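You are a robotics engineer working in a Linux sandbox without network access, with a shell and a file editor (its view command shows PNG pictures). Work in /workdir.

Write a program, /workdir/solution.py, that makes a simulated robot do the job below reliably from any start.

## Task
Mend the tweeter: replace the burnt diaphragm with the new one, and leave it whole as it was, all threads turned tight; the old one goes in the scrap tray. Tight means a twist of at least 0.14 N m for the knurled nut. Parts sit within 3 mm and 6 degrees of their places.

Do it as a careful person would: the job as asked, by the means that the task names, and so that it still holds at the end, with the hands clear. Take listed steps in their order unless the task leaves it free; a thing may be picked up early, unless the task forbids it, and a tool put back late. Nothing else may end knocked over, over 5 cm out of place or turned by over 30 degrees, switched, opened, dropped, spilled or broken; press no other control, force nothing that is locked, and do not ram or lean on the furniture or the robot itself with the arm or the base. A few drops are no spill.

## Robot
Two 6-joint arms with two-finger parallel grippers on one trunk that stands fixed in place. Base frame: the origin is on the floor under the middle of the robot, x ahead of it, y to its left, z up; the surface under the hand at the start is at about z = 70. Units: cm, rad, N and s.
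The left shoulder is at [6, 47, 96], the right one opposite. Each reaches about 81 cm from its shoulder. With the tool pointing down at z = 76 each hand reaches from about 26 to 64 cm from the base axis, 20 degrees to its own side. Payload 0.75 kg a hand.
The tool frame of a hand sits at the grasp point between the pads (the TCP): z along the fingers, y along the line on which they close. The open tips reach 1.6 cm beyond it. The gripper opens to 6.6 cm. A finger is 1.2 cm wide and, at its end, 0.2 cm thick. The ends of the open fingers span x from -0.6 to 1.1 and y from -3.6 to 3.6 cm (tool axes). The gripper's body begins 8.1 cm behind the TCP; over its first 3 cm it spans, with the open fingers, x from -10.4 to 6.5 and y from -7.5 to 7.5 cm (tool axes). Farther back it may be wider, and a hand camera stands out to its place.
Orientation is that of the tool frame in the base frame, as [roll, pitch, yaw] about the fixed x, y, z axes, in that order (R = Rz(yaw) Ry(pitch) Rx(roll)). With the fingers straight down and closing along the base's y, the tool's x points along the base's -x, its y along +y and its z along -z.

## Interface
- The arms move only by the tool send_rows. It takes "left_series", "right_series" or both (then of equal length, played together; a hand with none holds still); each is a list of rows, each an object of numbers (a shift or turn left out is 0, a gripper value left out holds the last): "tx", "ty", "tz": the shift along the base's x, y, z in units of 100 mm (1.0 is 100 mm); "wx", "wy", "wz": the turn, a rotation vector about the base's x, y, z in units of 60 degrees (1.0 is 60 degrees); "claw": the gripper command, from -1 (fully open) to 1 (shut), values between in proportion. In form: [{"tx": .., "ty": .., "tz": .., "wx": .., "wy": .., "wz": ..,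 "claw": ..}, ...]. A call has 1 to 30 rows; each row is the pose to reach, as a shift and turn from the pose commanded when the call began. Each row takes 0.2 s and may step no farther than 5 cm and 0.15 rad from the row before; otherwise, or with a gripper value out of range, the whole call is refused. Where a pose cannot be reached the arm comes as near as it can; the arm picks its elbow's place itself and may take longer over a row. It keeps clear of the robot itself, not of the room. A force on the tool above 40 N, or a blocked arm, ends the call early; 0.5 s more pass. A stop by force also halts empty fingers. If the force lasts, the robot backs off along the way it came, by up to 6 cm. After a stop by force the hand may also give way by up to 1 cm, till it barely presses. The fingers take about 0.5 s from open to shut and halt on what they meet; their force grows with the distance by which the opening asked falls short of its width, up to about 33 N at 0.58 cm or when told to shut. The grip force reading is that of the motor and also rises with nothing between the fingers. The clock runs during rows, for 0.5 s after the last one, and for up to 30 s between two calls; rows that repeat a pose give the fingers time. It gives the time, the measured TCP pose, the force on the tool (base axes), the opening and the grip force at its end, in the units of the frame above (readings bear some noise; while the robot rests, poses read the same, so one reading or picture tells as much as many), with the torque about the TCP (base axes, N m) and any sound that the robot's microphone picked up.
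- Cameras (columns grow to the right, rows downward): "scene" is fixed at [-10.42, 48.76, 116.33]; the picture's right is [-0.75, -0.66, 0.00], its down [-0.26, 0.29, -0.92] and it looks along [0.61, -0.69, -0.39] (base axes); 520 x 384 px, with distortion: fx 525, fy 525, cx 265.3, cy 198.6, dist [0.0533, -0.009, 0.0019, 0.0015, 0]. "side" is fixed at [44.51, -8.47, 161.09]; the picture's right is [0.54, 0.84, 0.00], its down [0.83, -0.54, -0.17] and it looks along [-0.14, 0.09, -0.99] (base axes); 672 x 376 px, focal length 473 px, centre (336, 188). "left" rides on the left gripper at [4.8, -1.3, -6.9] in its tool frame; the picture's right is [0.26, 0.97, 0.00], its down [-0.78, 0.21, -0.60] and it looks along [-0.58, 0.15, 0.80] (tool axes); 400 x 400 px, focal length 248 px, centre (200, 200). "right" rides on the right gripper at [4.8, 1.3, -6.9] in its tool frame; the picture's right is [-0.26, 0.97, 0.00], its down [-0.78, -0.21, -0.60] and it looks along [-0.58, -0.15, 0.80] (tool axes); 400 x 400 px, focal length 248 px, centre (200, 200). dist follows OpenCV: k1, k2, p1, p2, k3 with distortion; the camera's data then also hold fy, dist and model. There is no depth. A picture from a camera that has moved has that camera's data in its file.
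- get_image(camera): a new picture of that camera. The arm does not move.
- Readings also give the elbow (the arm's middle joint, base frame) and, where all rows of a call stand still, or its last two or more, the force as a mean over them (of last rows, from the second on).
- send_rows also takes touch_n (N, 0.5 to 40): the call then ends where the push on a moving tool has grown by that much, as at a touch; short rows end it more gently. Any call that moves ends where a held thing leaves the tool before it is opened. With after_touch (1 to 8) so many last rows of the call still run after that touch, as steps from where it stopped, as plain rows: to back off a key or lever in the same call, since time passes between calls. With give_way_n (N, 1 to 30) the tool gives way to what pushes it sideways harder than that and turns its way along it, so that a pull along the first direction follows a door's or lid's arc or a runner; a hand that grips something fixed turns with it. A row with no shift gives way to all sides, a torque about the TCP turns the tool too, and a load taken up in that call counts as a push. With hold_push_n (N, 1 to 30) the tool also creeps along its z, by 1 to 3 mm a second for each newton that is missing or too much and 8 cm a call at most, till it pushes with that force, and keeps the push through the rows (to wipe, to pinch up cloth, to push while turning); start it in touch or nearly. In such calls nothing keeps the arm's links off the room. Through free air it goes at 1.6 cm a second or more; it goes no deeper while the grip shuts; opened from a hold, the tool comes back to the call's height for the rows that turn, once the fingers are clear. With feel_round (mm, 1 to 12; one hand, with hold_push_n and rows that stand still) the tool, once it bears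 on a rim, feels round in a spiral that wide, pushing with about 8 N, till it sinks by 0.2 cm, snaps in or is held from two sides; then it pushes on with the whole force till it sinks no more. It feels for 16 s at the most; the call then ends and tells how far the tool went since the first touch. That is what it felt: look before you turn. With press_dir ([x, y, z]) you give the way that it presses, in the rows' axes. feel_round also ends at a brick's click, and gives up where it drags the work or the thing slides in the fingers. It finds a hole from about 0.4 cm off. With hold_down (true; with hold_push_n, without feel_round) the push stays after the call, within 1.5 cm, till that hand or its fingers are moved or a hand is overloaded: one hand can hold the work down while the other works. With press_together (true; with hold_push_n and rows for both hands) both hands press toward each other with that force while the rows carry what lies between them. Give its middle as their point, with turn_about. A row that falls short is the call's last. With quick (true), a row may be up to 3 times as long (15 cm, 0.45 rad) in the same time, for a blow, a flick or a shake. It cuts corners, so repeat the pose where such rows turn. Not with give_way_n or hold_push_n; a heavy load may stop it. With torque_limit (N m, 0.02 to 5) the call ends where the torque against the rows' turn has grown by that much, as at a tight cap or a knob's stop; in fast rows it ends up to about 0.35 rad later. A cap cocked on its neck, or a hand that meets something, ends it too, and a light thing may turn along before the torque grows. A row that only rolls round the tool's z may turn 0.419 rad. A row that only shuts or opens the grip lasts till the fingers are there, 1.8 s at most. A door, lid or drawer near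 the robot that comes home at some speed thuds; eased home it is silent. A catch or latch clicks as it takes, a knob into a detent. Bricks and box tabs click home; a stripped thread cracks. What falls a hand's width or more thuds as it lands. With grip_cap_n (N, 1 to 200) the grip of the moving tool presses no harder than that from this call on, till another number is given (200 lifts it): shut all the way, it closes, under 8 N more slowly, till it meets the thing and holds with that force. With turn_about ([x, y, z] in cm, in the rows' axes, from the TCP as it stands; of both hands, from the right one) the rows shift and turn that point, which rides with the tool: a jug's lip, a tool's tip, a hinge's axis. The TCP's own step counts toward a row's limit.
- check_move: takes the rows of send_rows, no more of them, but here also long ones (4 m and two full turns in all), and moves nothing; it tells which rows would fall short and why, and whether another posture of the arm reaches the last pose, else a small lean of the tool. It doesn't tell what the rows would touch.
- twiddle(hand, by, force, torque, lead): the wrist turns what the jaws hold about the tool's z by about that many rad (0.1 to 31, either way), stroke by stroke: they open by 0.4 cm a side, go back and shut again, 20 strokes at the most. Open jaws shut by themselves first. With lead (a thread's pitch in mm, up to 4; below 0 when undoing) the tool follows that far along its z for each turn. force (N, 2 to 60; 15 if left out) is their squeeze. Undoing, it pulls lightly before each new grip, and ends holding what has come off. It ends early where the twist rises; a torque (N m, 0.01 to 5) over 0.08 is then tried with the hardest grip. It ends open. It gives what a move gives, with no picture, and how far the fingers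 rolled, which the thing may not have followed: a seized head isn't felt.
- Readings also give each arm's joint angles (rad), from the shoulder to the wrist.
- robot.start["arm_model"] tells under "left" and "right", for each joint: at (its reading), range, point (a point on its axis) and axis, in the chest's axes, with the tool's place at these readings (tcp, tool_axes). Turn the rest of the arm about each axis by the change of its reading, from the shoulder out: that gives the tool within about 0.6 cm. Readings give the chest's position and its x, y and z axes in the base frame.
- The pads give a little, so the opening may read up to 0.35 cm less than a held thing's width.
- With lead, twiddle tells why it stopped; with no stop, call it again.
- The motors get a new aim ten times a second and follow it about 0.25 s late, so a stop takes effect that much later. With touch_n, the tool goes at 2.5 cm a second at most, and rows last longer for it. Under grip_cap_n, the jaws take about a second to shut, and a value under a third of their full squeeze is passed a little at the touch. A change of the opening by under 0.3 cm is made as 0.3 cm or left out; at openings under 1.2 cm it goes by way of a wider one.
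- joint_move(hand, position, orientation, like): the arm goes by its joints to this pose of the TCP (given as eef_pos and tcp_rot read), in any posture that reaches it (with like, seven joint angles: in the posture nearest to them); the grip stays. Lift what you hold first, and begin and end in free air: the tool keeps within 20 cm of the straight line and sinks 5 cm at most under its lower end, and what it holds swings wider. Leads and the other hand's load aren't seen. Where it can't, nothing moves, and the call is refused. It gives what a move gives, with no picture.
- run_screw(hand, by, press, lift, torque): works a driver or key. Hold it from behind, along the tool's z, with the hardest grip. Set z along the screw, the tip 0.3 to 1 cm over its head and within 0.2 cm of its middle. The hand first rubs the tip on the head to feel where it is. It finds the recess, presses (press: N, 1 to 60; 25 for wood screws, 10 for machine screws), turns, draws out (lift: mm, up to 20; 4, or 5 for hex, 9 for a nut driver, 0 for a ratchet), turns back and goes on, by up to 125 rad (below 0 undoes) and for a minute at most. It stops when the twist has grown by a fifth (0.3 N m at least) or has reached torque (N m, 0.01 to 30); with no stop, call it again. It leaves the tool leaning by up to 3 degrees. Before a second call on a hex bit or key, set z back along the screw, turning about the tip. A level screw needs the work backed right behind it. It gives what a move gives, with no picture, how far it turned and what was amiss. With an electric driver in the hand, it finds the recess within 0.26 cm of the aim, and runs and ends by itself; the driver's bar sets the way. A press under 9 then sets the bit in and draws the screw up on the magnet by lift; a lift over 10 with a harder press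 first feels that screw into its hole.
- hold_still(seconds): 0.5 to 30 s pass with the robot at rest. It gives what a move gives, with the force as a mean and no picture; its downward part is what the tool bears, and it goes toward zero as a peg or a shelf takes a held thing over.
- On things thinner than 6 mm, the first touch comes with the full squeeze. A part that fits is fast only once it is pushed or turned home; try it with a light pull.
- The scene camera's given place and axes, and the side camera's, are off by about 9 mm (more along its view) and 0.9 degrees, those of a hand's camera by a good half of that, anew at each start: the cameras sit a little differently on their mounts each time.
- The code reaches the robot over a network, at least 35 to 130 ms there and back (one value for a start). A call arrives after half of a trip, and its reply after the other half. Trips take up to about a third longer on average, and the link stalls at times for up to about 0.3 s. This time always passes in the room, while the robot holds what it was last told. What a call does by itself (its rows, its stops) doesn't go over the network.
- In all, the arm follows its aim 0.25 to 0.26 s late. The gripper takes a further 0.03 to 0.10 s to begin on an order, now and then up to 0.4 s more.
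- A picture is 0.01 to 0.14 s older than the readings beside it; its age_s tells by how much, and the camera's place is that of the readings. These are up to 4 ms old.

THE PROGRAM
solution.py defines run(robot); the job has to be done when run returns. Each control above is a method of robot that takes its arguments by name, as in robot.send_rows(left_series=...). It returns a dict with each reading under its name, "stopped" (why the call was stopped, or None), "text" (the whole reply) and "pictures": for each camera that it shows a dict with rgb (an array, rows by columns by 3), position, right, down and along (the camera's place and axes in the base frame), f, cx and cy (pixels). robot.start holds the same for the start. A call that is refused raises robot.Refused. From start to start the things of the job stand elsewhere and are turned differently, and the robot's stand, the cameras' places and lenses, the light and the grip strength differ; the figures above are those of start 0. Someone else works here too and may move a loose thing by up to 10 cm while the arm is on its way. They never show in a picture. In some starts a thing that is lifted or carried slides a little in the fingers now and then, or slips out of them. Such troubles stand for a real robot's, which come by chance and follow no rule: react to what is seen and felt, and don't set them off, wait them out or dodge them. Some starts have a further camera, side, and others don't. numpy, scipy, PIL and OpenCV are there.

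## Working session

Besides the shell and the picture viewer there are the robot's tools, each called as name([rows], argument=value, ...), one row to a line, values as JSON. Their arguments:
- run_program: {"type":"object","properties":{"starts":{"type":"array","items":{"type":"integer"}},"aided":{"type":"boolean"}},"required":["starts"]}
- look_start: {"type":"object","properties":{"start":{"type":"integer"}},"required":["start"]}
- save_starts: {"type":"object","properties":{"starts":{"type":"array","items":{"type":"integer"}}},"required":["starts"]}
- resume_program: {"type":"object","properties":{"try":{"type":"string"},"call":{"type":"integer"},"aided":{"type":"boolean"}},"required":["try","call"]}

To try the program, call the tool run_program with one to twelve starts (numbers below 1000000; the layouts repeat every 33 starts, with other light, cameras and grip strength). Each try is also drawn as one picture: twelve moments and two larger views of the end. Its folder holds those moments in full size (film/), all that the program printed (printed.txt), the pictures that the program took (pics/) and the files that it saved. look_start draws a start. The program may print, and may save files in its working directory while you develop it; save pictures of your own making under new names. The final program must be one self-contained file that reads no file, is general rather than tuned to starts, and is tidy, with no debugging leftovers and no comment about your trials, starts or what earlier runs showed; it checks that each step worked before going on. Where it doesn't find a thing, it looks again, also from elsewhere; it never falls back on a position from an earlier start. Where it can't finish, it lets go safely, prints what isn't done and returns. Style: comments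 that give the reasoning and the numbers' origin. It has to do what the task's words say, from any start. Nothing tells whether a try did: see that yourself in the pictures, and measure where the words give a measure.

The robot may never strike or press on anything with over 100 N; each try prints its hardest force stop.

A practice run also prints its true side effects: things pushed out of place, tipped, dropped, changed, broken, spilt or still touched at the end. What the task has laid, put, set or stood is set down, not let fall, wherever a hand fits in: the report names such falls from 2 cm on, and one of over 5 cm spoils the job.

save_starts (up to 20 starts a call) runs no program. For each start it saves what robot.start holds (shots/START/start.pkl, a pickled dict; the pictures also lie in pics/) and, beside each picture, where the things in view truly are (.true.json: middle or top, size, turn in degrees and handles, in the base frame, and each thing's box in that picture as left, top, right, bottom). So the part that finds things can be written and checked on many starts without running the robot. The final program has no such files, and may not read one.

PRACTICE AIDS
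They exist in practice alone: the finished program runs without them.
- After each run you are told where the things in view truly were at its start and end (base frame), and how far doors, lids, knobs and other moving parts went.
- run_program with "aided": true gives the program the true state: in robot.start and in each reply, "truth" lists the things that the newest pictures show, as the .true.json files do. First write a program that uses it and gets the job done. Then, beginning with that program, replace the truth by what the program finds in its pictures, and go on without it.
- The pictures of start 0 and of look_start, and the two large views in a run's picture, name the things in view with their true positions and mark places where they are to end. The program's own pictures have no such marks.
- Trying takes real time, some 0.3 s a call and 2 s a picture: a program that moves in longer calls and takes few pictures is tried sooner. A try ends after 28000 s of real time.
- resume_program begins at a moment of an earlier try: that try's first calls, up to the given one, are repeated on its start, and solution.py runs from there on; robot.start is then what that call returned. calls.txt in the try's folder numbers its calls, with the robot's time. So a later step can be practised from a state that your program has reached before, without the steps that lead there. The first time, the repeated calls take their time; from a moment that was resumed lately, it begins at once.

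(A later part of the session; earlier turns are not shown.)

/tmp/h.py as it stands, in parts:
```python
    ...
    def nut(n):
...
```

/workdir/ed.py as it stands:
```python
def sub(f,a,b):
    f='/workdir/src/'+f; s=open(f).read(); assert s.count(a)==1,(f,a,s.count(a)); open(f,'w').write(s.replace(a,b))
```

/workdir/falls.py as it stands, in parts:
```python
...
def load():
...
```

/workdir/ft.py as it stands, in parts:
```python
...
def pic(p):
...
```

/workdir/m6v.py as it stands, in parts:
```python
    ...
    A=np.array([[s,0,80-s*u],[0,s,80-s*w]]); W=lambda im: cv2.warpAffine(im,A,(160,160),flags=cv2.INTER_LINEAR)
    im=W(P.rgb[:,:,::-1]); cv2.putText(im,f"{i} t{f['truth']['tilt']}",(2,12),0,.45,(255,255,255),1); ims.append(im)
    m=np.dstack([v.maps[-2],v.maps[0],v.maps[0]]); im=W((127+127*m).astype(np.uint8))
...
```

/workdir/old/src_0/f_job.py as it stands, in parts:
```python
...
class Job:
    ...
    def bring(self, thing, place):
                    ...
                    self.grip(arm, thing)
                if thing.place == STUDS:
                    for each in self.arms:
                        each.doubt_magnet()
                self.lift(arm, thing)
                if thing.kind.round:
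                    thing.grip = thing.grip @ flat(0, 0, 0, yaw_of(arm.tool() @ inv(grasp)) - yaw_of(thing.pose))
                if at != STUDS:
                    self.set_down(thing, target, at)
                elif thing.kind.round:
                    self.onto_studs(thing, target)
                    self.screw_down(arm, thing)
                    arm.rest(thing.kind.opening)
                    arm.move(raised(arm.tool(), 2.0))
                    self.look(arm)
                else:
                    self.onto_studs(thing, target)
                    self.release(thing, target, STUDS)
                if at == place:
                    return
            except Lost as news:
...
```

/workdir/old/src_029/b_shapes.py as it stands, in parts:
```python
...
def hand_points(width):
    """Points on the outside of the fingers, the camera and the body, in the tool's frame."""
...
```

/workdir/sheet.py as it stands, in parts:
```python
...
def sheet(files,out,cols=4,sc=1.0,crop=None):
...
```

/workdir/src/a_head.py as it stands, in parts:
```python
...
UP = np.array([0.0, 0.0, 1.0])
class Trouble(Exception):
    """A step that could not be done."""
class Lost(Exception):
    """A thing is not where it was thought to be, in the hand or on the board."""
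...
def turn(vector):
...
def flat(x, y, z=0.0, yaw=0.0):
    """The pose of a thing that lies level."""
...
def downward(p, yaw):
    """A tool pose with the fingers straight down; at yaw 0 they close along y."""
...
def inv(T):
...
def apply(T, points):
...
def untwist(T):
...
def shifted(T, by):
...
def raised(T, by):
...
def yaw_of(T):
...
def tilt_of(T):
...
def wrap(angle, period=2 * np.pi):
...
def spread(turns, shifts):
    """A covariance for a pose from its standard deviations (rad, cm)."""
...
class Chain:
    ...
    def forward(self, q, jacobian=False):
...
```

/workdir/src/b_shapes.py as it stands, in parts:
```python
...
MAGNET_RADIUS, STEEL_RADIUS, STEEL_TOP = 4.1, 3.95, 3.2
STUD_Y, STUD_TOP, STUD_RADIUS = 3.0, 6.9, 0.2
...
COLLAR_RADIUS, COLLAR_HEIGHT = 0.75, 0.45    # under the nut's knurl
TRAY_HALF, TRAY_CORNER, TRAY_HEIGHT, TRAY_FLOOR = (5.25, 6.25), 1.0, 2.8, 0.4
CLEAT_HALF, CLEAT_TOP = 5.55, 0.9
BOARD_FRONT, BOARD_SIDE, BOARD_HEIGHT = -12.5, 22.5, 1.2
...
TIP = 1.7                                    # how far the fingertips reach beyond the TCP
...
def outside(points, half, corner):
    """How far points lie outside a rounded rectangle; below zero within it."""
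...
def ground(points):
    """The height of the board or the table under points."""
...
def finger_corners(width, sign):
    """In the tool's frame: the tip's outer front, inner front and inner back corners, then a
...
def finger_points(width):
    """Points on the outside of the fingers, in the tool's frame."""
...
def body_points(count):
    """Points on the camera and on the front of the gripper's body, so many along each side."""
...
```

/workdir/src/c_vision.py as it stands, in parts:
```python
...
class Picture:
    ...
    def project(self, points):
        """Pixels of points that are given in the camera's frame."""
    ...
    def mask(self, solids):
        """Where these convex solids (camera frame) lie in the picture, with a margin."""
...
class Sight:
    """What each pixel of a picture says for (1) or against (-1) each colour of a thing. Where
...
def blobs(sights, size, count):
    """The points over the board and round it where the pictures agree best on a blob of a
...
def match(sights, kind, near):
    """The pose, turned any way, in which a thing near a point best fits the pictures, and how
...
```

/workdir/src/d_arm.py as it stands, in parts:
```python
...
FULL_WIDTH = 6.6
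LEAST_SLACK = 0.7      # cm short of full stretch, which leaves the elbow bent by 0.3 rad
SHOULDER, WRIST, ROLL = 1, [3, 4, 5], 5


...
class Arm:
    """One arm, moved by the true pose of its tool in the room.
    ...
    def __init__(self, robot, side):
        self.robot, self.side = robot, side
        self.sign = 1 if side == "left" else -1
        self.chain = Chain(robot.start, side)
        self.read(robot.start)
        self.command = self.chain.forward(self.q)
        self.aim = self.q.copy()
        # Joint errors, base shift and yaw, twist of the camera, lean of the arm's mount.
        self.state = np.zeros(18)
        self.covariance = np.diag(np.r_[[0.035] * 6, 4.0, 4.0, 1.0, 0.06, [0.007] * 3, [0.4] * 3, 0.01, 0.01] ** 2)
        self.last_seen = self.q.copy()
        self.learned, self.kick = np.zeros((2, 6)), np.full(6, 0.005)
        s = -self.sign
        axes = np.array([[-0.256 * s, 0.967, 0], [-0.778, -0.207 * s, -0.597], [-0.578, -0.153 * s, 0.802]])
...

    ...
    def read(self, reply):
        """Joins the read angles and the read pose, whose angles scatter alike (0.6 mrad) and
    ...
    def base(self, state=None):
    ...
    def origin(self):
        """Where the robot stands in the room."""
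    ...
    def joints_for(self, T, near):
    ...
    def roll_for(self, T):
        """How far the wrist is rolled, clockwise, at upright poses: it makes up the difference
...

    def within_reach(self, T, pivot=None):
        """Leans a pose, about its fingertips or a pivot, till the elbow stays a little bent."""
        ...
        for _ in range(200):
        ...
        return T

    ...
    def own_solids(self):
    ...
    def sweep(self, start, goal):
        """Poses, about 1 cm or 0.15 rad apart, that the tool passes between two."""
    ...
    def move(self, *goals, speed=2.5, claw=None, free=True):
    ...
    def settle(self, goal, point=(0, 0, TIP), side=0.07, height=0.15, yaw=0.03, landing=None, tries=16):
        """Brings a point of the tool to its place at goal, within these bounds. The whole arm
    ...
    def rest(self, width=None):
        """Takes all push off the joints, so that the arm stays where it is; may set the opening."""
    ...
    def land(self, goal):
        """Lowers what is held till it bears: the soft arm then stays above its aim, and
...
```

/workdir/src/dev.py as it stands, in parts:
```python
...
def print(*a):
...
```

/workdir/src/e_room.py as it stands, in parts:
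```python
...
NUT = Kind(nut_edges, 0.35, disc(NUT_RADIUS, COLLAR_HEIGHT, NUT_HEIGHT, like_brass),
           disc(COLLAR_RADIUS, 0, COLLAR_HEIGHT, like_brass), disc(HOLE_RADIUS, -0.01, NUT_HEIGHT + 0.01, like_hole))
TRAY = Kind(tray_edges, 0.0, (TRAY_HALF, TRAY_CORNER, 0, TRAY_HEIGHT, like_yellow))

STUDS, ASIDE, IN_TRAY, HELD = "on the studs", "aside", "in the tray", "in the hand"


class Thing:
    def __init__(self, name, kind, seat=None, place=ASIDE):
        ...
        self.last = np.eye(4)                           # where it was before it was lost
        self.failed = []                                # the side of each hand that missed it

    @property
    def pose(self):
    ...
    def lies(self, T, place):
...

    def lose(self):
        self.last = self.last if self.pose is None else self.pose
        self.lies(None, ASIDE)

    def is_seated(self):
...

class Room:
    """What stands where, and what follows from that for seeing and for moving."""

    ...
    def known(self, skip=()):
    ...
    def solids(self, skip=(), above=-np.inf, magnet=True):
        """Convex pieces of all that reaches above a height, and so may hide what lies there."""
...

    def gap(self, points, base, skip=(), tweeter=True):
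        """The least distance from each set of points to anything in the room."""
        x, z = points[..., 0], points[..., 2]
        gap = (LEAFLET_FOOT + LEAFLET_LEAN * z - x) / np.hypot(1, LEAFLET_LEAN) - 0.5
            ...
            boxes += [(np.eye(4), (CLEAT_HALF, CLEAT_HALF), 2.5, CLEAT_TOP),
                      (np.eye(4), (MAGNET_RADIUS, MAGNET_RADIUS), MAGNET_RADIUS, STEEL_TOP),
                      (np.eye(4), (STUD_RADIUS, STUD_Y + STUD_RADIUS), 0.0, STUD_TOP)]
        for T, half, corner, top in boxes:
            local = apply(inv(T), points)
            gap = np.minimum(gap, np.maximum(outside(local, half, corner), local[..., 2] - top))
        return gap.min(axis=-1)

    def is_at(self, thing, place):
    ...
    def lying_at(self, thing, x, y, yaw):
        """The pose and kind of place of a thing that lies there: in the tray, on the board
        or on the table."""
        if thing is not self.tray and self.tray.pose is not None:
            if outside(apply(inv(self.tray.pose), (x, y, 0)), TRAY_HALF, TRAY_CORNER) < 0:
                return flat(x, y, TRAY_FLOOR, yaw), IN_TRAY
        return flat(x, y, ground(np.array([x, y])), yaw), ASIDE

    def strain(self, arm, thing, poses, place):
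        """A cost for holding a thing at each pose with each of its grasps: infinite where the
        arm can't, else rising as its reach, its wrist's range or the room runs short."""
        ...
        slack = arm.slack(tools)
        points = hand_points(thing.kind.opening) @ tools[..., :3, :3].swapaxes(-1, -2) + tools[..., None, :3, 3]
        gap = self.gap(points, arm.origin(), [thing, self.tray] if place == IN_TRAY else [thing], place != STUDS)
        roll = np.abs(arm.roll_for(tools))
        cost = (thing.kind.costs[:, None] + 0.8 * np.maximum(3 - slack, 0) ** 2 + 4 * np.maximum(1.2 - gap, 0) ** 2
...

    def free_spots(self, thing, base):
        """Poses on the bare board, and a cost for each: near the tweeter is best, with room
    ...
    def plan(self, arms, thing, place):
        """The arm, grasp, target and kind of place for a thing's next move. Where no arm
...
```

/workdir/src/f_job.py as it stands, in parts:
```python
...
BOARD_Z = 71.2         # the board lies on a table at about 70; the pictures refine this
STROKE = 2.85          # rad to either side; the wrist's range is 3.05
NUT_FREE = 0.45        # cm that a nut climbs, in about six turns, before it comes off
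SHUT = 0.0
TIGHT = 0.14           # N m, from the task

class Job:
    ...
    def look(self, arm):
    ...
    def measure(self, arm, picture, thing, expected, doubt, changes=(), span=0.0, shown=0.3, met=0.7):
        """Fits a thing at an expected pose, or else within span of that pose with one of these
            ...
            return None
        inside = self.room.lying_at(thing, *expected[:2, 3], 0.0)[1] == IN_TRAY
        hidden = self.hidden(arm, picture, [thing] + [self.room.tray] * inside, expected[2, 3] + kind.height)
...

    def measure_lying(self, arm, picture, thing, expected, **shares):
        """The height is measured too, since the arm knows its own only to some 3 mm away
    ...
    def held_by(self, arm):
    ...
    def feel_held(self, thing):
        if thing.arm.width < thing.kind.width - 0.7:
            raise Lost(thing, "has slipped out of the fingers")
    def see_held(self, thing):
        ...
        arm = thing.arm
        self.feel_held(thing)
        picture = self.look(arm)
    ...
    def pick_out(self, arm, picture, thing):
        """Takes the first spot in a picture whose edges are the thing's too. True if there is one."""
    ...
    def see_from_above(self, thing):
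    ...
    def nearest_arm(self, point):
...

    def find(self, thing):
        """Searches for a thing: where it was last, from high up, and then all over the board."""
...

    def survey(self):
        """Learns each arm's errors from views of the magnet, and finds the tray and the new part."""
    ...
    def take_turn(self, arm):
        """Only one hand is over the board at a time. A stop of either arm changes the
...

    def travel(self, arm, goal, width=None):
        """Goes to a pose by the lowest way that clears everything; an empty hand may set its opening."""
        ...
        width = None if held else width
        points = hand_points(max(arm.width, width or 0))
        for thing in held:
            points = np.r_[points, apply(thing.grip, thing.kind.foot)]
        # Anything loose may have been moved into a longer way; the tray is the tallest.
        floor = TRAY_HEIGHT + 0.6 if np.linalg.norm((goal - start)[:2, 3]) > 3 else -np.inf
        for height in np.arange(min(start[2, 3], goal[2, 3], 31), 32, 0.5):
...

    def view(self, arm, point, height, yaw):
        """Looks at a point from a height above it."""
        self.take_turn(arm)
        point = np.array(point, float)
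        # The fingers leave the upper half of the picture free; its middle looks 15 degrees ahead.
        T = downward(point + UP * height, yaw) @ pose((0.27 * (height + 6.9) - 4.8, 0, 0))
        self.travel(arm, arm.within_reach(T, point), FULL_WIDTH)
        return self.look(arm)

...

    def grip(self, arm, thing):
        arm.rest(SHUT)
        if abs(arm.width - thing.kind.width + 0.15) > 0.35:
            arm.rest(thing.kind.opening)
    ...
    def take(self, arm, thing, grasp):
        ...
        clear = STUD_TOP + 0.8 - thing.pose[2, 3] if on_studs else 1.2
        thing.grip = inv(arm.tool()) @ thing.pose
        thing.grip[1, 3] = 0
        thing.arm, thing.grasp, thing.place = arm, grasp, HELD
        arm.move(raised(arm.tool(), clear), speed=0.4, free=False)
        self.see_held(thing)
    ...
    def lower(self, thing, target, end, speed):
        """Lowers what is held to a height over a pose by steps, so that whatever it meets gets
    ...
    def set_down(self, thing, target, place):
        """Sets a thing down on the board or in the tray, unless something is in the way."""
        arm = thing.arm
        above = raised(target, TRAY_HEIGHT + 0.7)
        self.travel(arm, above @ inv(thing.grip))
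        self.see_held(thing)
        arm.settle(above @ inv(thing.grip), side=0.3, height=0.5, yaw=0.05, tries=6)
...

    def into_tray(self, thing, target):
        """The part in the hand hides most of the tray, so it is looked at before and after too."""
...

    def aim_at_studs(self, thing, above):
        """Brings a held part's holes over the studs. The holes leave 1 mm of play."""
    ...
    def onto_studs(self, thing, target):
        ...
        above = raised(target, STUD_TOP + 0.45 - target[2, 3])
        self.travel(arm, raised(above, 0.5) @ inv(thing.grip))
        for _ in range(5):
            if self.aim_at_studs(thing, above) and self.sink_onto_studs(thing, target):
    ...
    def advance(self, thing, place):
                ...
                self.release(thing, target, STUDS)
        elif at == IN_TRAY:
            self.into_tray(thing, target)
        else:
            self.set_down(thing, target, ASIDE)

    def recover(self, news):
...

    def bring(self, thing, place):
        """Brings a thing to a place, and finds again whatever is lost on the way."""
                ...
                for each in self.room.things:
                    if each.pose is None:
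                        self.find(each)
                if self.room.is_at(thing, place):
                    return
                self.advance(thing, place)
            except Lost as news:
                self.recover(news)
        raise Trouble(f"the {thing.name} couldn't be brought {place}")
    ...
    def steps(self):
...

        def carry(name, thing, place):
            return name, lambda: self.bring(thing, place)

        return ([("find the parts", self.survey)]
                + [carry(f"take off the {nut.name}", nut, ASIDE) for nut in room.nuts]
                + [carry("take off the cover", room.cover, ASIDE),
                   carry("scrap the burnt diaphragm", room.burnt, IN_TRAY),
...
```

```bash
cd /workdir; cat > /tmp/e2.py <<'E'
from ed import sub
# ---- room
sub('e_room.py','''STUDS, ASIDE, IN_TRAY, HELD = "on the studs", "aside", "in the tray", "in the hand"
''','''STUDS, ASIDE, IN_TRAY, ASKEW, HELD = "on the studs", "aside", "in the tray", "askew", "in the hand"
MOST_LEAN = 0.66        # rad; beyond it the hand's body or its camera meets the board
''')
sub('e_room.py','''        self.failed = []                                # the side of each hand that missed it
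''','''        self.fell = False                               # since a hand last set it down
        self.failed = []                                # the side of each hand that missed it
''')
sub('e_room.py','''        self.last = self.last if self.pose is None else self.pose
''','''        self.last = self.last if self.pose is None else self.pose
        self.fell = self.fell or self.place == HELD
''')
sub('e_room.py','''    def gap(self, points, base, skip=(), tweeter=True):
        """The least distance from each set of points to anything in the room."""
''','''    def gap(self, points, base, skip=(), tweeter=True, hollow=False):
        """The least distance from each set of points to anything in the room. The tray counts
        as a block, unless it is to be reached into."""
''')
sub('e_room.py','''            gap = np.minimum(gap, np.maximum(outside(local, half, corner), local[..., 2] - top))
''','''            beside, z = outside(local, half, corner), local[..., 2]
            if hollow and T is self.tray.pose:
                beside = np.maximum(beside, np.minimum(-TRAY_WALL - beside, z - TRAY_FLOOR + 0.6))
            gap = np.minimum(gap, np.maximum(beside, np.maximum(z - top, -z - 0.3)))
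''')
sub('b_shapes.py',"TRAY_HALF, TRAY_CORNER, TRAY_HEIGHT, TRAY_FLOOR = (5.25, 6.25), 1.0, 2.8, 0.4","TRAY_HALF, TRAY_CORNER, TRAY_HEIGHT = (5.25, 6.25), 1.0, 2.8\nTRAY_FLOOR, TRAY_WALL = 0.4, 0.25")
sub('e_room.py','''    def strain(self, arm, thing, poses, place):
''','''    def hand_gap(self, arm, thing, tools, points, place=ASKEW):
        """The least distance from points of the hand, at each of these poses, to other things."""
        points = points @ tools[..., :3, :3].swapaxes(-1, -2) + tools[..., None, :3, 3]
        return self.gap(points, arm.origin(), [thing], place != STUDS, place in (IN_TRAY, ASKEW))

    def strain(self, arm, thing, poses, place):
''')
sub('e_room.py','''        points = hand_points(thing.kind.opening) @ tools[..., :3, :3].swapaxes(-1, -2) + tools[..., None, :3, 3]
        gap = self.gap(points, arm.origin(), [thing, self.tray] if place == IN_TRAY else [thing], place != STUDS)
''','''        gap = self.hand_gap(arm, thing, tools, np.r_[finger_points(thing.kind.opening), body_points(2)], place)
''')
s=open('src/e_room.py').read()
s+='''
    def leaning_strain(self, arm, thing, tools):
        """Like strain, for a hand that may lean so far that its body comes near things."""
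        fingers, body, slack, roll = finger_points(thing.kind.opening), body_points(7), arm.slack(tools), arm.roll_for(tools)
        gap = np.minimum(self.hand_gap(arm, thing, tools, fingers), self.hand_gap(arm, thing, tools, body) - 1.0)
        low = (tools[:, 2, :3] @ body.T).min(axis=1) + tools[:, 2, 3] - ground(tools[:, :3, 3])
        cost = 0.8 * np.maximum(3 - slack, 0) ** 2 + 4 * np.maximum(1.0 - gap, 0) ** 2 + 0.1 * roll ** 2
        return np.where((slack > LEAST_SLACK) & (gap > 0.05) & (low > 0.7) & (np.abs(roll) < 2.6), cost, np.inf)

    def best_reached(self, arm, tools, costs):
        """The number of the cheapest pose that the joints reach with the wrist still bent."""
        for k in np.argsort(costs)[:min(np.isfinite(costs).sum(), 60)]:
            if arm.reaches(tools[k]):
                return k
        return None

    def plan_pick(self, arms, thing):
        """The arm and the tool's pose for taking a thing that lies askew: across its width, as
        nearly square to it as the hand can lean."""
        kind = thing.kind
        ways = np.array([(spin, lean, along, depth)
                         for spin in np.arange(0, 2 * np.pi, np.pi / 12 if kind.round else np.pi)
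                         for lean in np.arange(-3.1, 3.1, 0.06) if kind.round or abs(lean) < MOST_LEAN + 0.9
                         for along in ((0,) if kind.round else (0, 1.2, -1.2, 2.2, -2.2))
                         for depth in (0.55, 0.3, 0.1)])
        middle = (kind.solids[0][:, 2].min() + kind.height) / 2
        tools = np.array([thing.pose @ flat(0, 0, middle, spin) @ pose((0, along, 0), turn((lean, 0, 0)))
                          @ downward(UP * (TIP - depth), np.pi / 2) @ pose((-0.35, 0, 0))
                          for spin, lean, along, depth in ways])
        tips = np.vstack([finger_corners(kind.opening, sign)[:3] for sign in (1, -1)])
        clear = (tools[:, 2, :3] @ tips.T).min(axis=1) + tools[:, 2, 3] > ground(thing.pose[:3, 3]) - 0.05
        tilts = np.arccos(-tools[:, 2, 2])
        ways, tools, tilts = (part[clear & (tilts < MOST_LEAN + 0.03)] for part in (ways, tools, tilts))
        lean, along, depth = np.abs(ways[:, 1:]).T
        # What is left when the hand has leaned the other way counts most. A grasp that has
        # failed would fail again, so each failure shuffles the choice more.
        costs = (40 * np.maximum(lean - MOST_LEAN + 0.15, 0) + 6 * lean ** 2 * (lean < MOST_LEAN) + 4 * tilts ** 2
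                 + 0.5 * along + 4 * (0.55 - depth)
                 + len(thing.failed) * np.random.default_rng(len(thing.failed)).random(len(ways)))
        ways_out = np.array([way_out(tool) for tool in tools]).reshape(-1, 3)
        plans = []
        for arm in arms:
            strain = self.leaning_strain(arm, thing, tools)
            for rise in (1.5, 3.0, 4.5):
                higher = tools.copy()
                higher[:, :3, 3] += rise * ways_out
                strain = np.maximum(strain, self.leaning_strain(arm, thing, higher))
            k = self.best_reached(arm, tools, costs + strain)
            if k is not None:
                plans.append((costs[k] + strain[k], arm, tools[k]))
        if not plans:
            raise Trouble(f"no hand can take the {thing.name} as it lies")
        return min(plans, key=lambda plan: plan[0])[1:]

    def plan_righting(self, arm, thing, grip):
        """A pose on a free spot, as near to level as may be, for a thing held in this way."""
        kind = thing.kind
        spots, costs = self.free_spots(thing, arm.origin())
        if kind.round:
            spots, costs = spots[::2, None] @ np.array([flat(0, 0, 0, k * np.pi / 6) for k in range(12)]), costs[::2]
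            spots, costs = spots.reshape(-1, 4, 4), np.repeat(costs, 12)
        spots, costs = spots[np.argsort(costs)[:2500]], np.sort(costs)[:2500]
        # The pads have squared it to the line on which they close.
        needed = np.arctan2(-grip[0, 2], -grip[2, 2])
        points = np.r_[apply(grip, kind.hull), finger_corners(kind.width, 1)[:3]]
        for most in (MOST_LEAN, 0.58, 0.5, 0.3):
            tool = downward((0, 0, 0), np.pi / 2) @ pose(R=turn((0, -np.clip(needed, -most, most), 0)))
            middle = apply(tool @ grip, UP * kind.height / 2)
            tools = spots @ shifted(tool, -np.r_[middle[:2], apply(tool, points)[:, 2].min()])
            k = self.best_reached(arm, tools, costs + self.leaning_strain(arm, thing, tools))
            if k is not None:
                return tools[k] @ grip
        raise Trouble(f"there is no room to lay the {thing.name} level")
'''
s=s.replace('''class Room:''','''def way_out(tool):
    """The steepest way along which open fingers leave what is between them."""
    way = UP - tool[2, 1] * tool[:3, 1]
    return way / np.linalg.norm(way)


class Room:''')
open('src/e_room.py','w').write(s)
sub('d_arm.py','''    def within_reach(self, T, pivot=None):''','''    def reaches(self, T):
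        """Whether the joints reach a leaning pose with the wrist bent enough to aim the tool."""
        q = self.joints_for(T, self.joints_for(downward(T[:3, 3] + UP * 5, yaw_of(T)), self.ready))
        miss = untwist(inv(T) @ self.base() @ self.chain.forward(q + self.state[:6]))
        return np.abs(miss).max() < 0.02 and 0.45 < q[PITCH] < self.chain.limits[PITCH, 1] - 0.1 and abs(wrap(q[ROLL])) < STROKE

    def within_reach(self, T, pivot=None):''')
sub('d_arm.py',"SHOULDER, WRIST, ROLL = 1, [3, 4, 5], 5\n","STROKE = 2.85          # rad that the wrist may roll to either side; its range is 3.05\nSHOULDER, WRIST, PITCH, ROLL = 1, [3, 4, 5], 4, 5\n")
sub('f_job.py',"STROKE = 2.85          # rad to either side; the wrist's range is 3.05\n","")
sub('d_arm.py',"        self.aim = self.q.copy()\n","        self.aim, self.ready = self.q.copy(), self.q.copy()\n")

# ---- job
s=open('src/f_job.py').read()
a=s.index("    def find(self, thing):"); b=s.index("    def survey(self):")
s=s[:a]+'''    def sight(self, arm, picture, thing):
        room, seen = self.room, inv(picture.camera)
        # Brass can't be told from brass, nor from the tray.
        alike = [apply(seen @ other.pose, other.kind.hull) for other in room.known([thing])
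                 if thing.kind is NUT and other.kind in (NUT, TRAY)]
        return Sight(picture, picture.mask(arm.own_solids() + alike),
                     picture.mask([apply(seen, solid) for solid in room.solids([thing])]), thing.kind.colours)

    def likely_pose(self, sights, thing, near):
        """The pose in which a thing fits these sights near a point, and how surely."""
        T, sure = match(sights, thing.kind, near)
        inner = apply(T, UP * thing.kind.height / 2 + 0.5 * thing.kind.foot)
        return T, sure if self.room.gap(inner, self.arms[0].origin(), [thing], hollow=True) > 0 else -1

    def examine(self, thing, point):
        """Looks at a point from all round, for a thing that may lie there any way up."""
        arm = self.nearest_arm(point)
        views = [(13, yaw * arm.sign, 0.75) for yaw in (1.4, 0.5, -0.5, -1.4)] + [(14, 0.0)]
        pictures = [self.view(arm, point, *view) for view in views]
        T, sure = self.likely_pose([self.sight(arm, picture, thing) for picture in pictures], thing, point)
        if sure < 0.35:
            return False
        # Its two ends look alike: take it to have turned as little as may be.
        T = T @ flat(0, 0, 0, np.pi * (T[:3, 1] @ thing.last[:3, 1] < 0))
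        level, place = self.room.lying_at(thing, *T[:2, 3], yaw_of(T))
        if np.abs((apply(T, thing.kind.foot) - apply(level, thing.kind.foot))[:, 2]).max() < 0.45:
            level = self.measure_lying(arm, pictures[-1], thing, level)
            if level is not None:
                thing.lies(level, place)
                return True
        thing.lies(T, ASKEW)
        self.room.taken.append(T[:2, 3])
        return True

    def look_on_studs(self, thing):
        arm = self.nearest_arm(thing.seat[:3, 3])
        picture = self.view(arm, thing.seat[:3, 3], 10, 0.0)
        for rise in (0.0, NUT_FREE):
            T = self.measure(arm, picture, thing, raised(thing.seat, rise), spread(0.02, (0.1, 0.1, 0.15)), met=0.75)
            if T is not None:
                thing.lies(flat(*T[:3, 3], yaw_of(T)), STUDS)
                return True
        return False

    def look_in_tray(self, nut):
        """A nut in the tray stands out by its edges alone."""
        floor = raised(self.room.tray.pose, TRAY_FLOOR)
        arm = self.nearest_arm(floor[:3, 3])
        picture = self.view(arm, floor[:3, 3], 14, 0.0)
        starts = [flat(x, y) for x in (-2.2, 2.2) for y in (-2.7, 2.7)]
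        T = self.measure(arm, picture, nut, floor, spread(0.01, (2, 2, 0.1)), starts, 2.2, shown=0.65, met=0.8)
        if T is not None:
            nut.lies(flat(*T[:3, 3]), IN_TRAY)
        return T is not None

    def find(self, thing):
        """Searches for a thing: where it was last, from high up, and then all over the board.
        One that has fallen may lie any way up, so one picture isn't trusted for it."""
        last = thing.last[:3, 3]
        if thing.seat is not None and last[2] > STEEL_TOP / 2 and np.hypot(*last[:2]) < 2 * MAGNET_RADIUS:
            if self.look_on_studs(thing):
                return
        points = [(x, y, 0) for x in (-9, 1) for y in (-20, -10, 0, 10, 20) if (x, y) != (1, 0)]
        points.sort(key=lambda point: np.linalg.norm(point - last))
        first = [((np.clip(last[0], BOARD_FRONT, 2), last[1], 0), 20, 0.0)]
        first += [((-3, 8 * sign, 0), 32, -0.25 * sign) for sign in ((1, -1) if last[1] > 0 else (-1, 1))]
        for views in [first] + [[(point, 14, yaw) for point in points] for yaw in (0.0, 0.6)]:
            sights = []
            for point, height, yaw in views:
                arm = self.nearest_arm(point)
                picture = self.view(arm, point, height, yaw)
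                if not thing.fell and self.pick_out(arm, picture, thing):
                    return
                sights.append(self.sight(arm, picture, thing))
            if thing is not self.room.tray:
                guesses = [self.likely_pose(sights, thing, point) for point in blobs(sights, thing.kind.half[1], 4)]
                for T, sure in sorted(guesses, key=lambda guess: -guess[1])[:2]:
                    if sure > 0.15 and self.examine(thing, apply(T, UP * thing.kind.height / 2)):
                        return
            if thing.kind is NUT and self.look_in_tray(thing):
                return
        raise Trouble(f"the {thing.name} can't be found")

'''+s[b:]
open('src/f_job.py','w').write(s)
sub('f_job.py','''        points = hand_points(max(arm.width, width or 0))
        for thing in held:
            points = np.r_[points, apply(thing.grip, thing.kind.foot)]
        # Anything loose may have been moved into a longer way; the tray is the tallest.
        floor = TRAY_HEIGHT + 0.6 if''','''        points = self.outline(arm, width or 0)
        floor = CARRY_HEIGHT - 0.1 if''')
sub('f_job.py','''    def travel(self, arm, goal, width=None):''','''    def outline(self, arm, width=0.0):
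        """Points on a hand and on what it holds, in the tool's frame."""
        held = [apply(thing.grip, np.r_[thing.kind.foot, thing.kind.hull[::3]]) for thing in self.held_by(arm)]
        return np.vstack([finger_points(max(arm.width, width)), body_points(5)] + held)

    def travel(self, arm, goal, width=None):''')
sub('f_job.py','''    def view(self, arm, point, height, yaw):
        """Looks at a point from a height above it."""
        self.take_turn(arm)
        point = np.array(point, float)
        # The fingers leave the upper half of the picture free; its middle looks 15 degrees ahead.
        T = downward(point + UP * height, yaw) @ pose((0.27 * (height + 6.9) - 4.8, 0, 0))
        self.travel(arm, arm.within_reach(T, point), FULL_WIDTH)
''','''    def carry(self, thing, target):
        """Carries a thing to a pose, low over the board wherever there is room, so that it
        takes no harm if it slips."""
        arm = thing.arm
        goal, points = arm.within_reach(target @ inv(thing.grip)), self.outline(arm)
        way = [raised(T, CARRY_HEIGHT + 0.05 - apply(T, points)[:, 2].min()) for T in arm.sweep(arm.tool(), goal)]
        free = self.room.gap(np.array([apply(T, points) for T in way]), arm.origin()) > 1.1
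        for k in range(1, len(way) - 1):
            if free[k] and free[k - 1] != free[k + 1]:
                self.travel(arm, way[k])
        self.travel(arm, goal)

    def view(self, arm, point, height, yaw, slant=0.27):
        """Looks at a point from a height above it. The fingers leave the upper half of the
        picture free, whose middle looks ahead at the usual slant."""
        self.take_turn(arm)
        point = np.array(point, float)
        T = arm.within_reach(downward(point + UP * height, yaw) @ pose((slant * (height + 6.9) - 4.8, 0, 0)), point)
        while self.room.gap(apply(T, self.outline(arm, FULL_WIDTH)), arm.origin()) < 0.9:
            T = raised(T, 1.0)
        self.travel(arm, T, FULL_WIDTH)
''')
sub('f_job.py',"SHUT = 0.0\n","CARRY_HEIGHT = 3.5     # clears the tray, the tallest thing that may have been moved into the way\nSHUT = 0.0\n")
sub('f_job.py','''        thing.grip = inv(arm.tool()) @ thing.pose
        thing.grip[1, 3] = 0
        thing.arm, thing.grasp, thing.place = arm, grasp, HELD
''','''        thing.held(arm, grasp)
''')
sub('e_room.py','''    def lose(self):''','''    def held(self, arm, grasp):
        """The fingers have shut on it, and so have centred it."""
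        self.grip = inv(arm.tool()) @ self.rest
        self.grip[1, 3] -= apply(self.grip, UP * self.kind.height / 2)[1]
        self.arm, self.grasp, self.place, self.fell = arm, grasp, HELD, False

    def lose(self):''')
sub('f_job.py','''        above = raised(target, TRAY_HEIGHT + 0.7)
        self.travel(arm, above @ inv(thing.grip))
''','''        above = raised(target, CARRY_HEIGHT)
        self.carry(thing, above)
''')
s=open('src/f_job.py').read()
a=s.index("    def into_tray(self"); b=s.index("    def aim_at_studs(")
s=s[:a]+'''    def right(self, thing):
        """Takes a thing that lies askew and lays it on a free spot, as near to level as the hand
        can lean. It is then looked at anew: a nut that lay upside down needs a second turn."""
        arm, tool = self.room.plan_pick(self.arms, thing)
        target = self.room.plan_righting(arm, thing, inv(tool) @ thing.pose)
        over = apply(thing.pose, thing.kind.hull)[:, 2].max() + 1.5 - apply(tool, (0, 0, TIP))[2]
        above = shifted(tool, over * way_out(tool))
        self.take_turn(arm)
        self.travel(arm, above, thing.kind.opening + 0.3)
        self.look(arm)
        for goal in (above, tool):
            arm.move(goal, speed=0.6)
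            arm.settle(goal, side=0.2, height=0.15, yaw=0.06, tries=6)
        self.grip(arm, thing, play=1.5)
        thing.held(arm, 0)
        arm.move(raised(arm.tool(), 1.2), speed=0.4, free=False)
        self.feel_held(thing, play=1.5)
        self.carry(thing, raised(target, CARRY_HEIGHT))
        arm.settle(raised(target, CARRY_HEIGHT) @ inv(thing.grip), side=0.4, height=0.5, yaw=0.1, tries=4)
        if self.lower(thing, target, 0.5, 0.6):
            arm.land(target @ inv(thing.grip))
        arm.rest(thing.kind.opening + 0.3)
        raise Lost(thing, "lay askew and has been laid down anew")

'''+s[b:]
s=s.replace("self.feel_held(thing, play=1.5)","self.feel_held(thing)")
open('src/f_job.py','w').write(s)
sub('f_job.py','''        if thing.arm.width < thing.kind.width - 0.7:''','''        if thing.arm.width < thing.kind.width / 2:''')
sub('f_job.py','''    def grip(self, arm, thing):
        arm.rest(SHUT)
        if abs(arm.width - thing.kind.width + 0.15) > 0.35:''','''    def grip(self, arm, thing, play=0.35):
        arm.rest(SHUT)
        if abs(arm.width - thing.kind.width + 0.15) > play:''')
sub('f_job.py',"self.grip(arm, thing, play=1.5)","self.grip(arm, thing, play=thing.kind.width / 4)")
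sub('f_job.py',"        self.travel(arm, raised(above, 0.5) @ inv(thing.grip))\n","        self.carry(thing, raised(above, 0.5))\n")
sub('f_job.py','''        elif at == IN_TRAY:
            self.into_tray(thing, target)
        else:
            self.set_down(thing, target, ASIDE)
''','''        else:
            self.set_down(thing, target, at)
            if at == IN_TRAY:
                self.see_from_above(self.room.tray)
''')
sub('f_job.py','''                    if each.pose is None:
                        self.find(each)
                if self.room.is_at(thing, place):
                    return
''','''                    if each.pose is None:
                        self.find(each)
                    if each.place == ASKEW:
                        self.right(each)
                if self.room.is_at(thing, place) and not (place == IN_TRAY and thing.fell and self.can_take(thing)):
                    return
''')
sub('f_job.py','''    def bring(self, thing, place):''','''    def can_take(self, thing):
        return any(np.isfinite(self.room.strain(arm, thing, [thing.pose], thing.place)).any() for arm in self.arms)

    def bring(self, thing, place):''')
sub('f_job.py','''        def carry(name, thing, place):
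            return name, lambda: self.bring(thing, place)
''','''        def step(name, thing, place):
            return name, lambda: self.bring(thing, place)
''')
s=open('src/f_job.py').read()
s=s.replace('[carry(f"','[step(f"').replace('[carry("','[step("').replace('   carry("','   step("')
open('src/f_job.py','w').write(s)
E
python3 /tmp/e2.py; grep -n "hand_points\|on_board" src/*.py *.py | cut -c1-100; cat plantest.py | head -60
```

```text
cs.py:16:        r,g,b=np.log(P.smooth+8).transpose(2,0,1); C=np.dstack([r-g,b-g,g]); wood=on_board(
cs.py:21:        add('wood',C[wood]); add('table',C[~on_board(x,y)&(x>-18)&(np.abs(y)<28)&(x<5)&~kno
m6.py:44:        wood=on_board(x,y)&~known&~hidden
m6.py:83:        floor=np.where(on_board(c[:,0],c[:,1]),0,-BOARD_HEIGHT)
plantest.py:26:                if room.gap(pts,np.array([-99,0,0]),[mv])>0.5 and on_board(pts[:,0],p
solution.py:319:def hand_points(width):
solution.py:971:def on_board(x, y):
solution.py:1032:        return flat(x, y, 0.0 if on_board(x, y) else -BOARD_HEIGHT, yaw), ASIDE
solution.py:1039:        points = hand_points(thing.kind.opening) @ tools[..., :3, :3].swapaxes(-1, 
solution.py:1231:        spots = top.spots(kind.half, kind.corner, kind.colour, on_board(top.grid[..
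solution.py:1318:        points = hand_points(max(arm.width, width or 0))
import pickle,json,glob,sys,time,numpy as np
from multiprocessing import Pool
for f in ('a_head','b_shapes','c_vision','d_arm','e_room'): exec(open(f'src/{f}.py').read())
np.set_printoptions(precision=1,suppress=True,linewidth=200)
class R: pass
def one(a):
    s,seed=a; rng=np.random.default_rng(seed*100+s)
    r=R(); r.start=pickle.load(open(f'shots/{s}/start.pkl','rb')); T={}
    for f in glob.glob(f'shots/{s}/pics/*.true.json'): T.update({t['name']:t for t in json.load(open(f))['things']})
    c=np.array(T['driver magnet']['centre']);c[2]=71.2
    arms=[Arm(r,'right'),Arm(r,'left')]
    for a in arms: a.state[6:9]=-c+(seed>0)*rng.normal(0,.4,3)
    room=Room()
    for th,n in ((room.tray,'scrap tray'),(room.new,'new diaphragm')):
        th.rest=flat(*(np.array(T[n]['centre'])-c)[:2],0,np.radians(T[n]['yaw']+90))
    t0=time.time(); out=[]
    seq=[(n,ASIDE) for n in room.nuts]+[(room.cover,ASIDE),(room.burnt,IN_TRAY),(room.new,STUDS),(room.cover,STUDS)]+[(n,STUDS) for n in room.nuts]
    when=rng.integers(3,8) if seed>1 else -1
    try:
      for i,(th,pl) in enumerate(seq):
        if i==when:
            mv=room.tray if i==3 else th
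            for _ in range(200):
                d=rng.uniform(3,10); an=rng.uniform(0,6.28); P=shifted(mv.pose,(d*np.cos(an),d*np.sin(an),0))
                pts=apply(P,mv.kind.foot)
                if room.gap(pts,np.array([-99,0,0]),[mv])>0.5 and on_board(pts[:,0],pts[:,1]).all(): mv.rest=P; out.append(f'MOVED({P[0,3]:.0f},{P[1,3]:.0f})'); break
        for k in range(4):
            arm,g,tg,at=room.plan(arms,th,pl); g=th.kind.grasps[g]
            sl=min(arm.slack(th.pose@g),arm.slack(tg@g)); lean=np.degrees(np.pi-tilt_of(g))
            out.append(f"{th.name[:3]}:{arm.side[0]}"+(f"({tg[0,3]:.0f},{tg[1,3]:.0f},{np.degrees(yaw_of(tg)):.0f})" if at==ASIDE else '')+f"s{sl:.1f}"+(f"L{lean:.0f}" if lean>1 else ''))
            th.lies(tg,at)
            if at==pl: break
        else: out.append('TROUBLE loop')
    except Trouble as e: out.append('TROUBLE '+str(e))
    return f"{s} {seed} {c[:2]} {' '.join(out)} {time.time()-t0:.0f}s"
if __name__=='__main__':
    seeds=list(map(int,sys.argv[1:]))
    with Pool() as p:
        for l in p.imap(one,[(s,k) for k in seeds for s in range(33)]): print(l,flush=True)
```

```bash
cd /workdir; cat > /tmp/e3.py <<'E'
from ed import sub
sub('e_room.py','''    def gap(self, points, base, skip=(), tweeter=True, hollow=False):
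        """The least distance from each set of points to anything in the room. The tray counts
        as a block, unless it is to be reached into."""''','''    def gap(self, points, base, skip=(), tweeter=True, hollow=False):
        """The least distance from each set of points to anything in the room. The tray and
        the pair of studs count as blocks, unless they are to be reached into."""''')
sub('e_room.py','''                      (np.eye(4), (MAGNET_RADIUS, MAGNET_RADIUS), MAGNET_RADIUS, STEEL_TOP),
                      (np.eye(4), (STUD_RADIUS, STUD_Y + STUD_RADIUS), 0.0, STUD_TOP)]
''','''                      (np.eye(4), (MAGNET_RADIUS, MAGNET_RADIUS), MAGNET_RADIUS, STEEL_TOP)]
            # A stud is made thicker, lest it pass between the points.
            boxes += ([(flat(0, y), (0.5, 0.5), 0.5, STUD_TOP) for y in (-STUD_Y, STUD_Y)] if hollow
                      else [(np.eye(4), (STUD_RADIUS, STUD_Y + STUD_RADIUS), 0.0, STUD_TOP)])
''')
sub('f_job.py',"[thing], hollow=True) > 0 else -1","[thing], hollow=True) > -0.25 else -1")
sub('e_room.py',"needed = np.arctan2(-grip[0, 2], -grip[2, 2])","needed = np.arctan2(grip[0, 2], -grip[2, 2])")
sub('e_room.py',"turn((0, -np.clip(needed, -most, most), 0))","turn((0, np.clip(needed, -most, most), 0))")
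sub('e_room.py',"        # The pads have squared it to the line on which they close.\n","")
sub('f_job.py','''        self.room.taken.append(T[:2, 3])
        return True
''','''        if thing.kind is not NUT and self.room.gap(apply(T, thing.kind.foot), arm.origin(), [thing]) > 0.3:
            self.room.taken.append(T[:2, 3])    # it lies on something that isn't known to be there
        return True
''')
sub('e_room.py','''        """The pose and kind of place of a thing that lies there: in the tray, on the board
        or on the table."""''','''        """The pose and kind of place of a thing that lies there: on the board, on the table or
        in the tray, where only the burnt diaphragm may stay."""''')
sub('e_room.py',"return flat(x, y, TRAY_FLOOR, yaw), IN_TRAY","return flat(x, y, TRAY_FLOOR, yaw), IN_TRAY if thing is self.burnt else ASKEW")
sub('f_job.py',"0.0)[1] == IN_TRAY","0.0)[1] != ASIDE")
sub('f_job.py',"nut.lies(flat(*T[:3, 3]), IN_TRAY)","nut.lies(flat(*T[:3, 3]), ASKEW)")
sub('f_job.py',"CARRY_HEIGHT = 3.5 ","CARRY_HEIGHT = 3.7 ")
sub('f_job.py',"floor = CARRY_HEIGHT - 0.1 if","floor = CARRY_HEIGHT - 0.3 if")
sub('f_job.py',"raised(T, CARRY_HEIGHT + 0.05 - apply","raised(T, CARRY_HEIGHT - apply")
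sub('f_job.py',"arm.origin()) > 1.1","arm.origin()) > 0.85")
E
python3 /tmp/e3.py; sed -i 's/on_board(pts\[:,0\],pts\[:,1\]).all()/(ground(pts)==0).all()/' plantest.py
cat > picktest.py <<'E'
from ft import *
import time,json
class R: pass
def one(a):
    f,T=a; s=int(f['id'].split('.')[0])
    r=R(); r.start=pickle.load(open(f'shots/{s}/start.pkl','rb'))
    c=np.array(f['P'][-1]['truth']['driver magnet'][0]['centre']);c[2]=71.2
    arms=[Arm(r,'right'),Arm(r,'left')]
    for a in arms: a.state[6:9]=-c
    room=Room()
    for t,(n,pl,P) in zip(room.things,f['P'][-1]['things']): t.rest,t.place=P,pl
    th=[t for t in room.things if t.name==f['name']][0]
    if th.kind is NUT:
        tl=np.radians(f['truth']['tilt']); ax=np.cross(UP,T[:3,2]); ax/=np.linalg.norm(ax); Rm=turn(ax*tl); T=pose(f['centre']-Rm[:,2]*0.7,Rm)
    th.lies(T,ASKEW); t0=time.time(); o=f"{f['id']:5s}{f['name'][:5]} at{T[:3,3].round(0)} t{np.degrees(tilt_of(T)):.0f} "
    try:
        arm,tool=room.plan_pick(arms,th); g=inv(tool)@T; o+=f"{arm.side[0]} pick{180-np.degrees(tilt_of(tool)):.0f} rel{180-np.degrees(tilt_of(g)):.0f} z{apply(tool,(0,0,TIP))[2]:.1f} "
        tg=room.plan_righting(arm,th,g); o+=f"put{180-np.degrees(tilt_of(tg@inv(g))):.0f} left{np.degrees(tilt_of(tg)):.0f} at{tg[:3,3].round(1)}"
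    except Trouble as e: o+='TROUBLE '+str(e)[:20]
    return o+f' {time.time()-t0:.0f}s'
if __name__=='__main__':
    from multiprocessing import Pool
    fit=pickle.load(open('v/fit6.pkl','rb'))
    F=[(f,fit[f['id']]) for f in pickle.load(open('v/falls.pkl','rb')) if f['id'] in fit and (f['truth']['tilt']>4 or f['low']>0.5)]
    with Pool(2) as p:
        for l in p.imap(one,F): print(l)
E
ls shots | tr '\n' ' '; export OMP_NUM_THREADS=1 OPENBLAS_NUM_THREADS=1; time python3 picktest.py
```

```text
0 1 10 11 12 13 14 15 16 17 18 19 2 20 21 22 23 24 25 26 27 28 29 3 30 31 32 4 5 6 7 8 9 11.1 right at[ -6. -13.   1.] t90 r pick10 rel80 z0.5 put38 left42 at[-1.  -9.5  0.5] 1s
11.5 cover at[-0. -3.  5.] t62 r pick38 rel26 z4.6 put26 left0 at[  1.1 -10.5   0. ] 2s
11.6 burnt at[-2.  1.  3.] t7 l pick10 rel8 z3.7 put8 left0 at[-10.1   1.5   0. ] 2s
13.0 right at[ -5. -14.   1.] t180 r pick37 rel143 z0.6 put38 left105 at[-3.6 -9.5  1.4] 1s
13.3 cover at[ 1. -7.  1.] t9 TROUBLE no hand can take the 1s
15.0 right at[  5. -17.   1.] t90 r pick20 rel81 z0.9 put38 left44 at[-9.1 -5.9  0.5] 1s
15.1 left  at[-6. 10.  1.] t90 l pick26 rel64 z1.0 put38 left26 at[-9.3 12.8  0.3] 1s
15.3 burnt at[-10.   3.   2.] t166 TROUBLE no hand can take the 0s
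15.5 new d at[-3. -7.  1.] t6 r pick6 rel1 z0.8 put1 left0 at[  0.3 -10.5   0.1] 2s
16.3 left  at[-7.  4.  1.] t180 l pick37 rel143 z0.6 put38 left105 at[-9.3 13.2  1.4] 1s
16.4 cover at[-10.  -3.   2.] t173 TROUBLE no hand can take the 0s
16.6 new d at[-0. -5.  4.] t62 l pick12 rel64 z5.1 put38 left26 at[-9.3 11.7  1.8] 2s
18.0 right at[ -4. -12.   1.] t180 r pick14 rel166 z0.3 put38 left128 at[-6.6 -8.5  1.7] 1s
18.1 left  at[-1.  8.  1.] t180 l pick17 rel163 z0.3 put38 left125 at[-7.5  7.5  1.7] 1s
18.2 cover at[-0.  0.  4.] t4 l pick3 rel1 z4.5 put1 left0 at[-9.3 -7.5  0. ] 2s
2.2  left  at[-3.  6.  1.] t52 TROUBLE no hand can take the 1s
2.3  cover at[-7.  4.  1.] t16 l pick15 rel2 z0.8 put2 left0 at[-9.3 -7.5  0. ] 2s
2.4  burnt at[ 1. 12.  2.] t21 l pick12 rel9 z1.6 put9 left0 at[-9.3 -6.5  0.2] 2s
24.5 cover at[-6. -8.  0.] t10 r pick9 rel2 z0.7 put2 left0 at[ -7.7 -10.5   0. ] 2s
24.6 burnt at[1. 9. 3.] t24 l pick26 rel8 z2.8 put8 left0 at[-9.3  4.5  0. ] 2s
24.7 new d at[ 1. -8.  2.] t10 r pick16 rel16 z1.4 put16 left0 at[ -3.7 -17.5   0.2] 2s
3.0  right at[-4.  4.  1.] t0 l pick1 rel1 z1.3 put1 left0 at[-9.3 -0.5  0. ] 2s
3.2  cover at[-6.  3.  1.] t21 l pick20 rel2 z2.1 put2 left0 at[-9.3  9.5  0. ] 2s
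3.3  burnt at[-0.  5.  4.] t64 l pick36 rel30 z5.5 put30 left0 at[ -5.3 -17.5   0.3] 2s
3.5  new d at[-5. -7.  1.] t6 r pick6 rel2 z0.7 put2 left0 at[ -2.1 -10.5   0.1] 2s
4.4  cover at[ 1. -3.  4.] t59 TROUBLE no hand can take the 0s
5.0  right at[  2. -12.   1.] t180 r pick37 rel143 z0.6 put38 left105 at[ -1.1 -10.2   1.4] 1s
5.2  cover at[ 0. -3.  4.] t66 TROUBLE no hand can take the 0s
6.0  right at[-9.  7.  1.] t180 l pick24 rel156 z0.1 put38 left118 at[-10.1   4.1   1.6] 1s
6.1  left  at[-12.   2.   1.] t180 l pick14 rel166 z0.3 put38 left128 at[-7.4 -7.5  1.7] 1s
6.2  cover at[-7.  9.  1.] t6 l pick6 rel1 z0.8 put1 left0 at[-9.3 -8.5  0. ] 2s
6.3  burnt at[1. 9. 3.] t13 l pick12 rel2 z2.8 put2 left0 at[-9.3 -7.5  0.1] 2s
6.5  new d at[-3. -8.  1.] t11 r pick8 rel6 z0.8 put6 left0 at[ -2.1 -10.5   0.2] 2s
7.1  right at[  1. -11.   1.] t90 r pick16 rel85 z0.6 put38 left47 at[ -8.  -15.5   0.5] 1s
7.3  cover at[ -5. -10.   1.] t13 TROUBLE no hand can take the 1s
7.4  burnt at[-0.  8.  3.] t29 l pick14 rel15 z3.5 TROUBLE there is no room to  2s
real	0m28.499s
user	0m49.365s
sys	0m2.422s
```

```bash
cd /workdir; python3 - <<'E'
from ft import *
from sheet import sheet
F={f['id']:f for f in pickle.load(open('v/falls.pkl','rb'))}; fit=pickle.load(open('v/fit6.pkl','rb'))
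ims=[]
for i in '13.3 7.3 4.4 5.2 2.2 7.4'.split():
    f=F[i]; T=fit[i]; print(i,T[:3,3],'x',T[:3,0],'z',T[:3,2])
    for p in f['P'][2:4]:
        P=pic(p); c=apply(inv(P.camera),f['centre']); u,v=P.project(c); r=8*P.f/c[2]; s=130/r
        im=cv2.warpAffine(p['rgb'][:,:,::-1],np.array([[s,0,130-s*u],[0,s,130-s*v]]),(260,260),flags=cv2.INTER_CUBIC)
        cv2.putText(im,f"{i} t{f['truth']['tilt']}",(2,12),0,.45,(255,255,255),1); ims.append(im)
sheet(ims,'v/a.png',6)
E
```

```text
13.3 [ 0.74 -6.97  0.57] x [ 0.22 -0.97 -0.07] z [-0.12 -0.1   0.99]
7.3 [ -4.54 -10.36   1.22] x [ 0.87 -0.47  0.15] z [-0.21 -0.08  0.97]
4.4 [ 0.71 -2.89  4.09] x [ 0.16 -0.5  -0.85] z [ 0.31 -0.79  0.52]
5.2 [ 0.25 -2.9   4.38] x [ 0.16 -0.39 -0.91] z [ 0.09 -0.91  0.41]
2.2 [-3.27  6.44  1.69] x [0.77 0.62 0.18] z [ 0.48 -0.36 -0.8 ]
7.4 [-0.01  8.18  2.69] x [0.99 0.13 0.03] z [ 0.04 -0.48  0.88]
```

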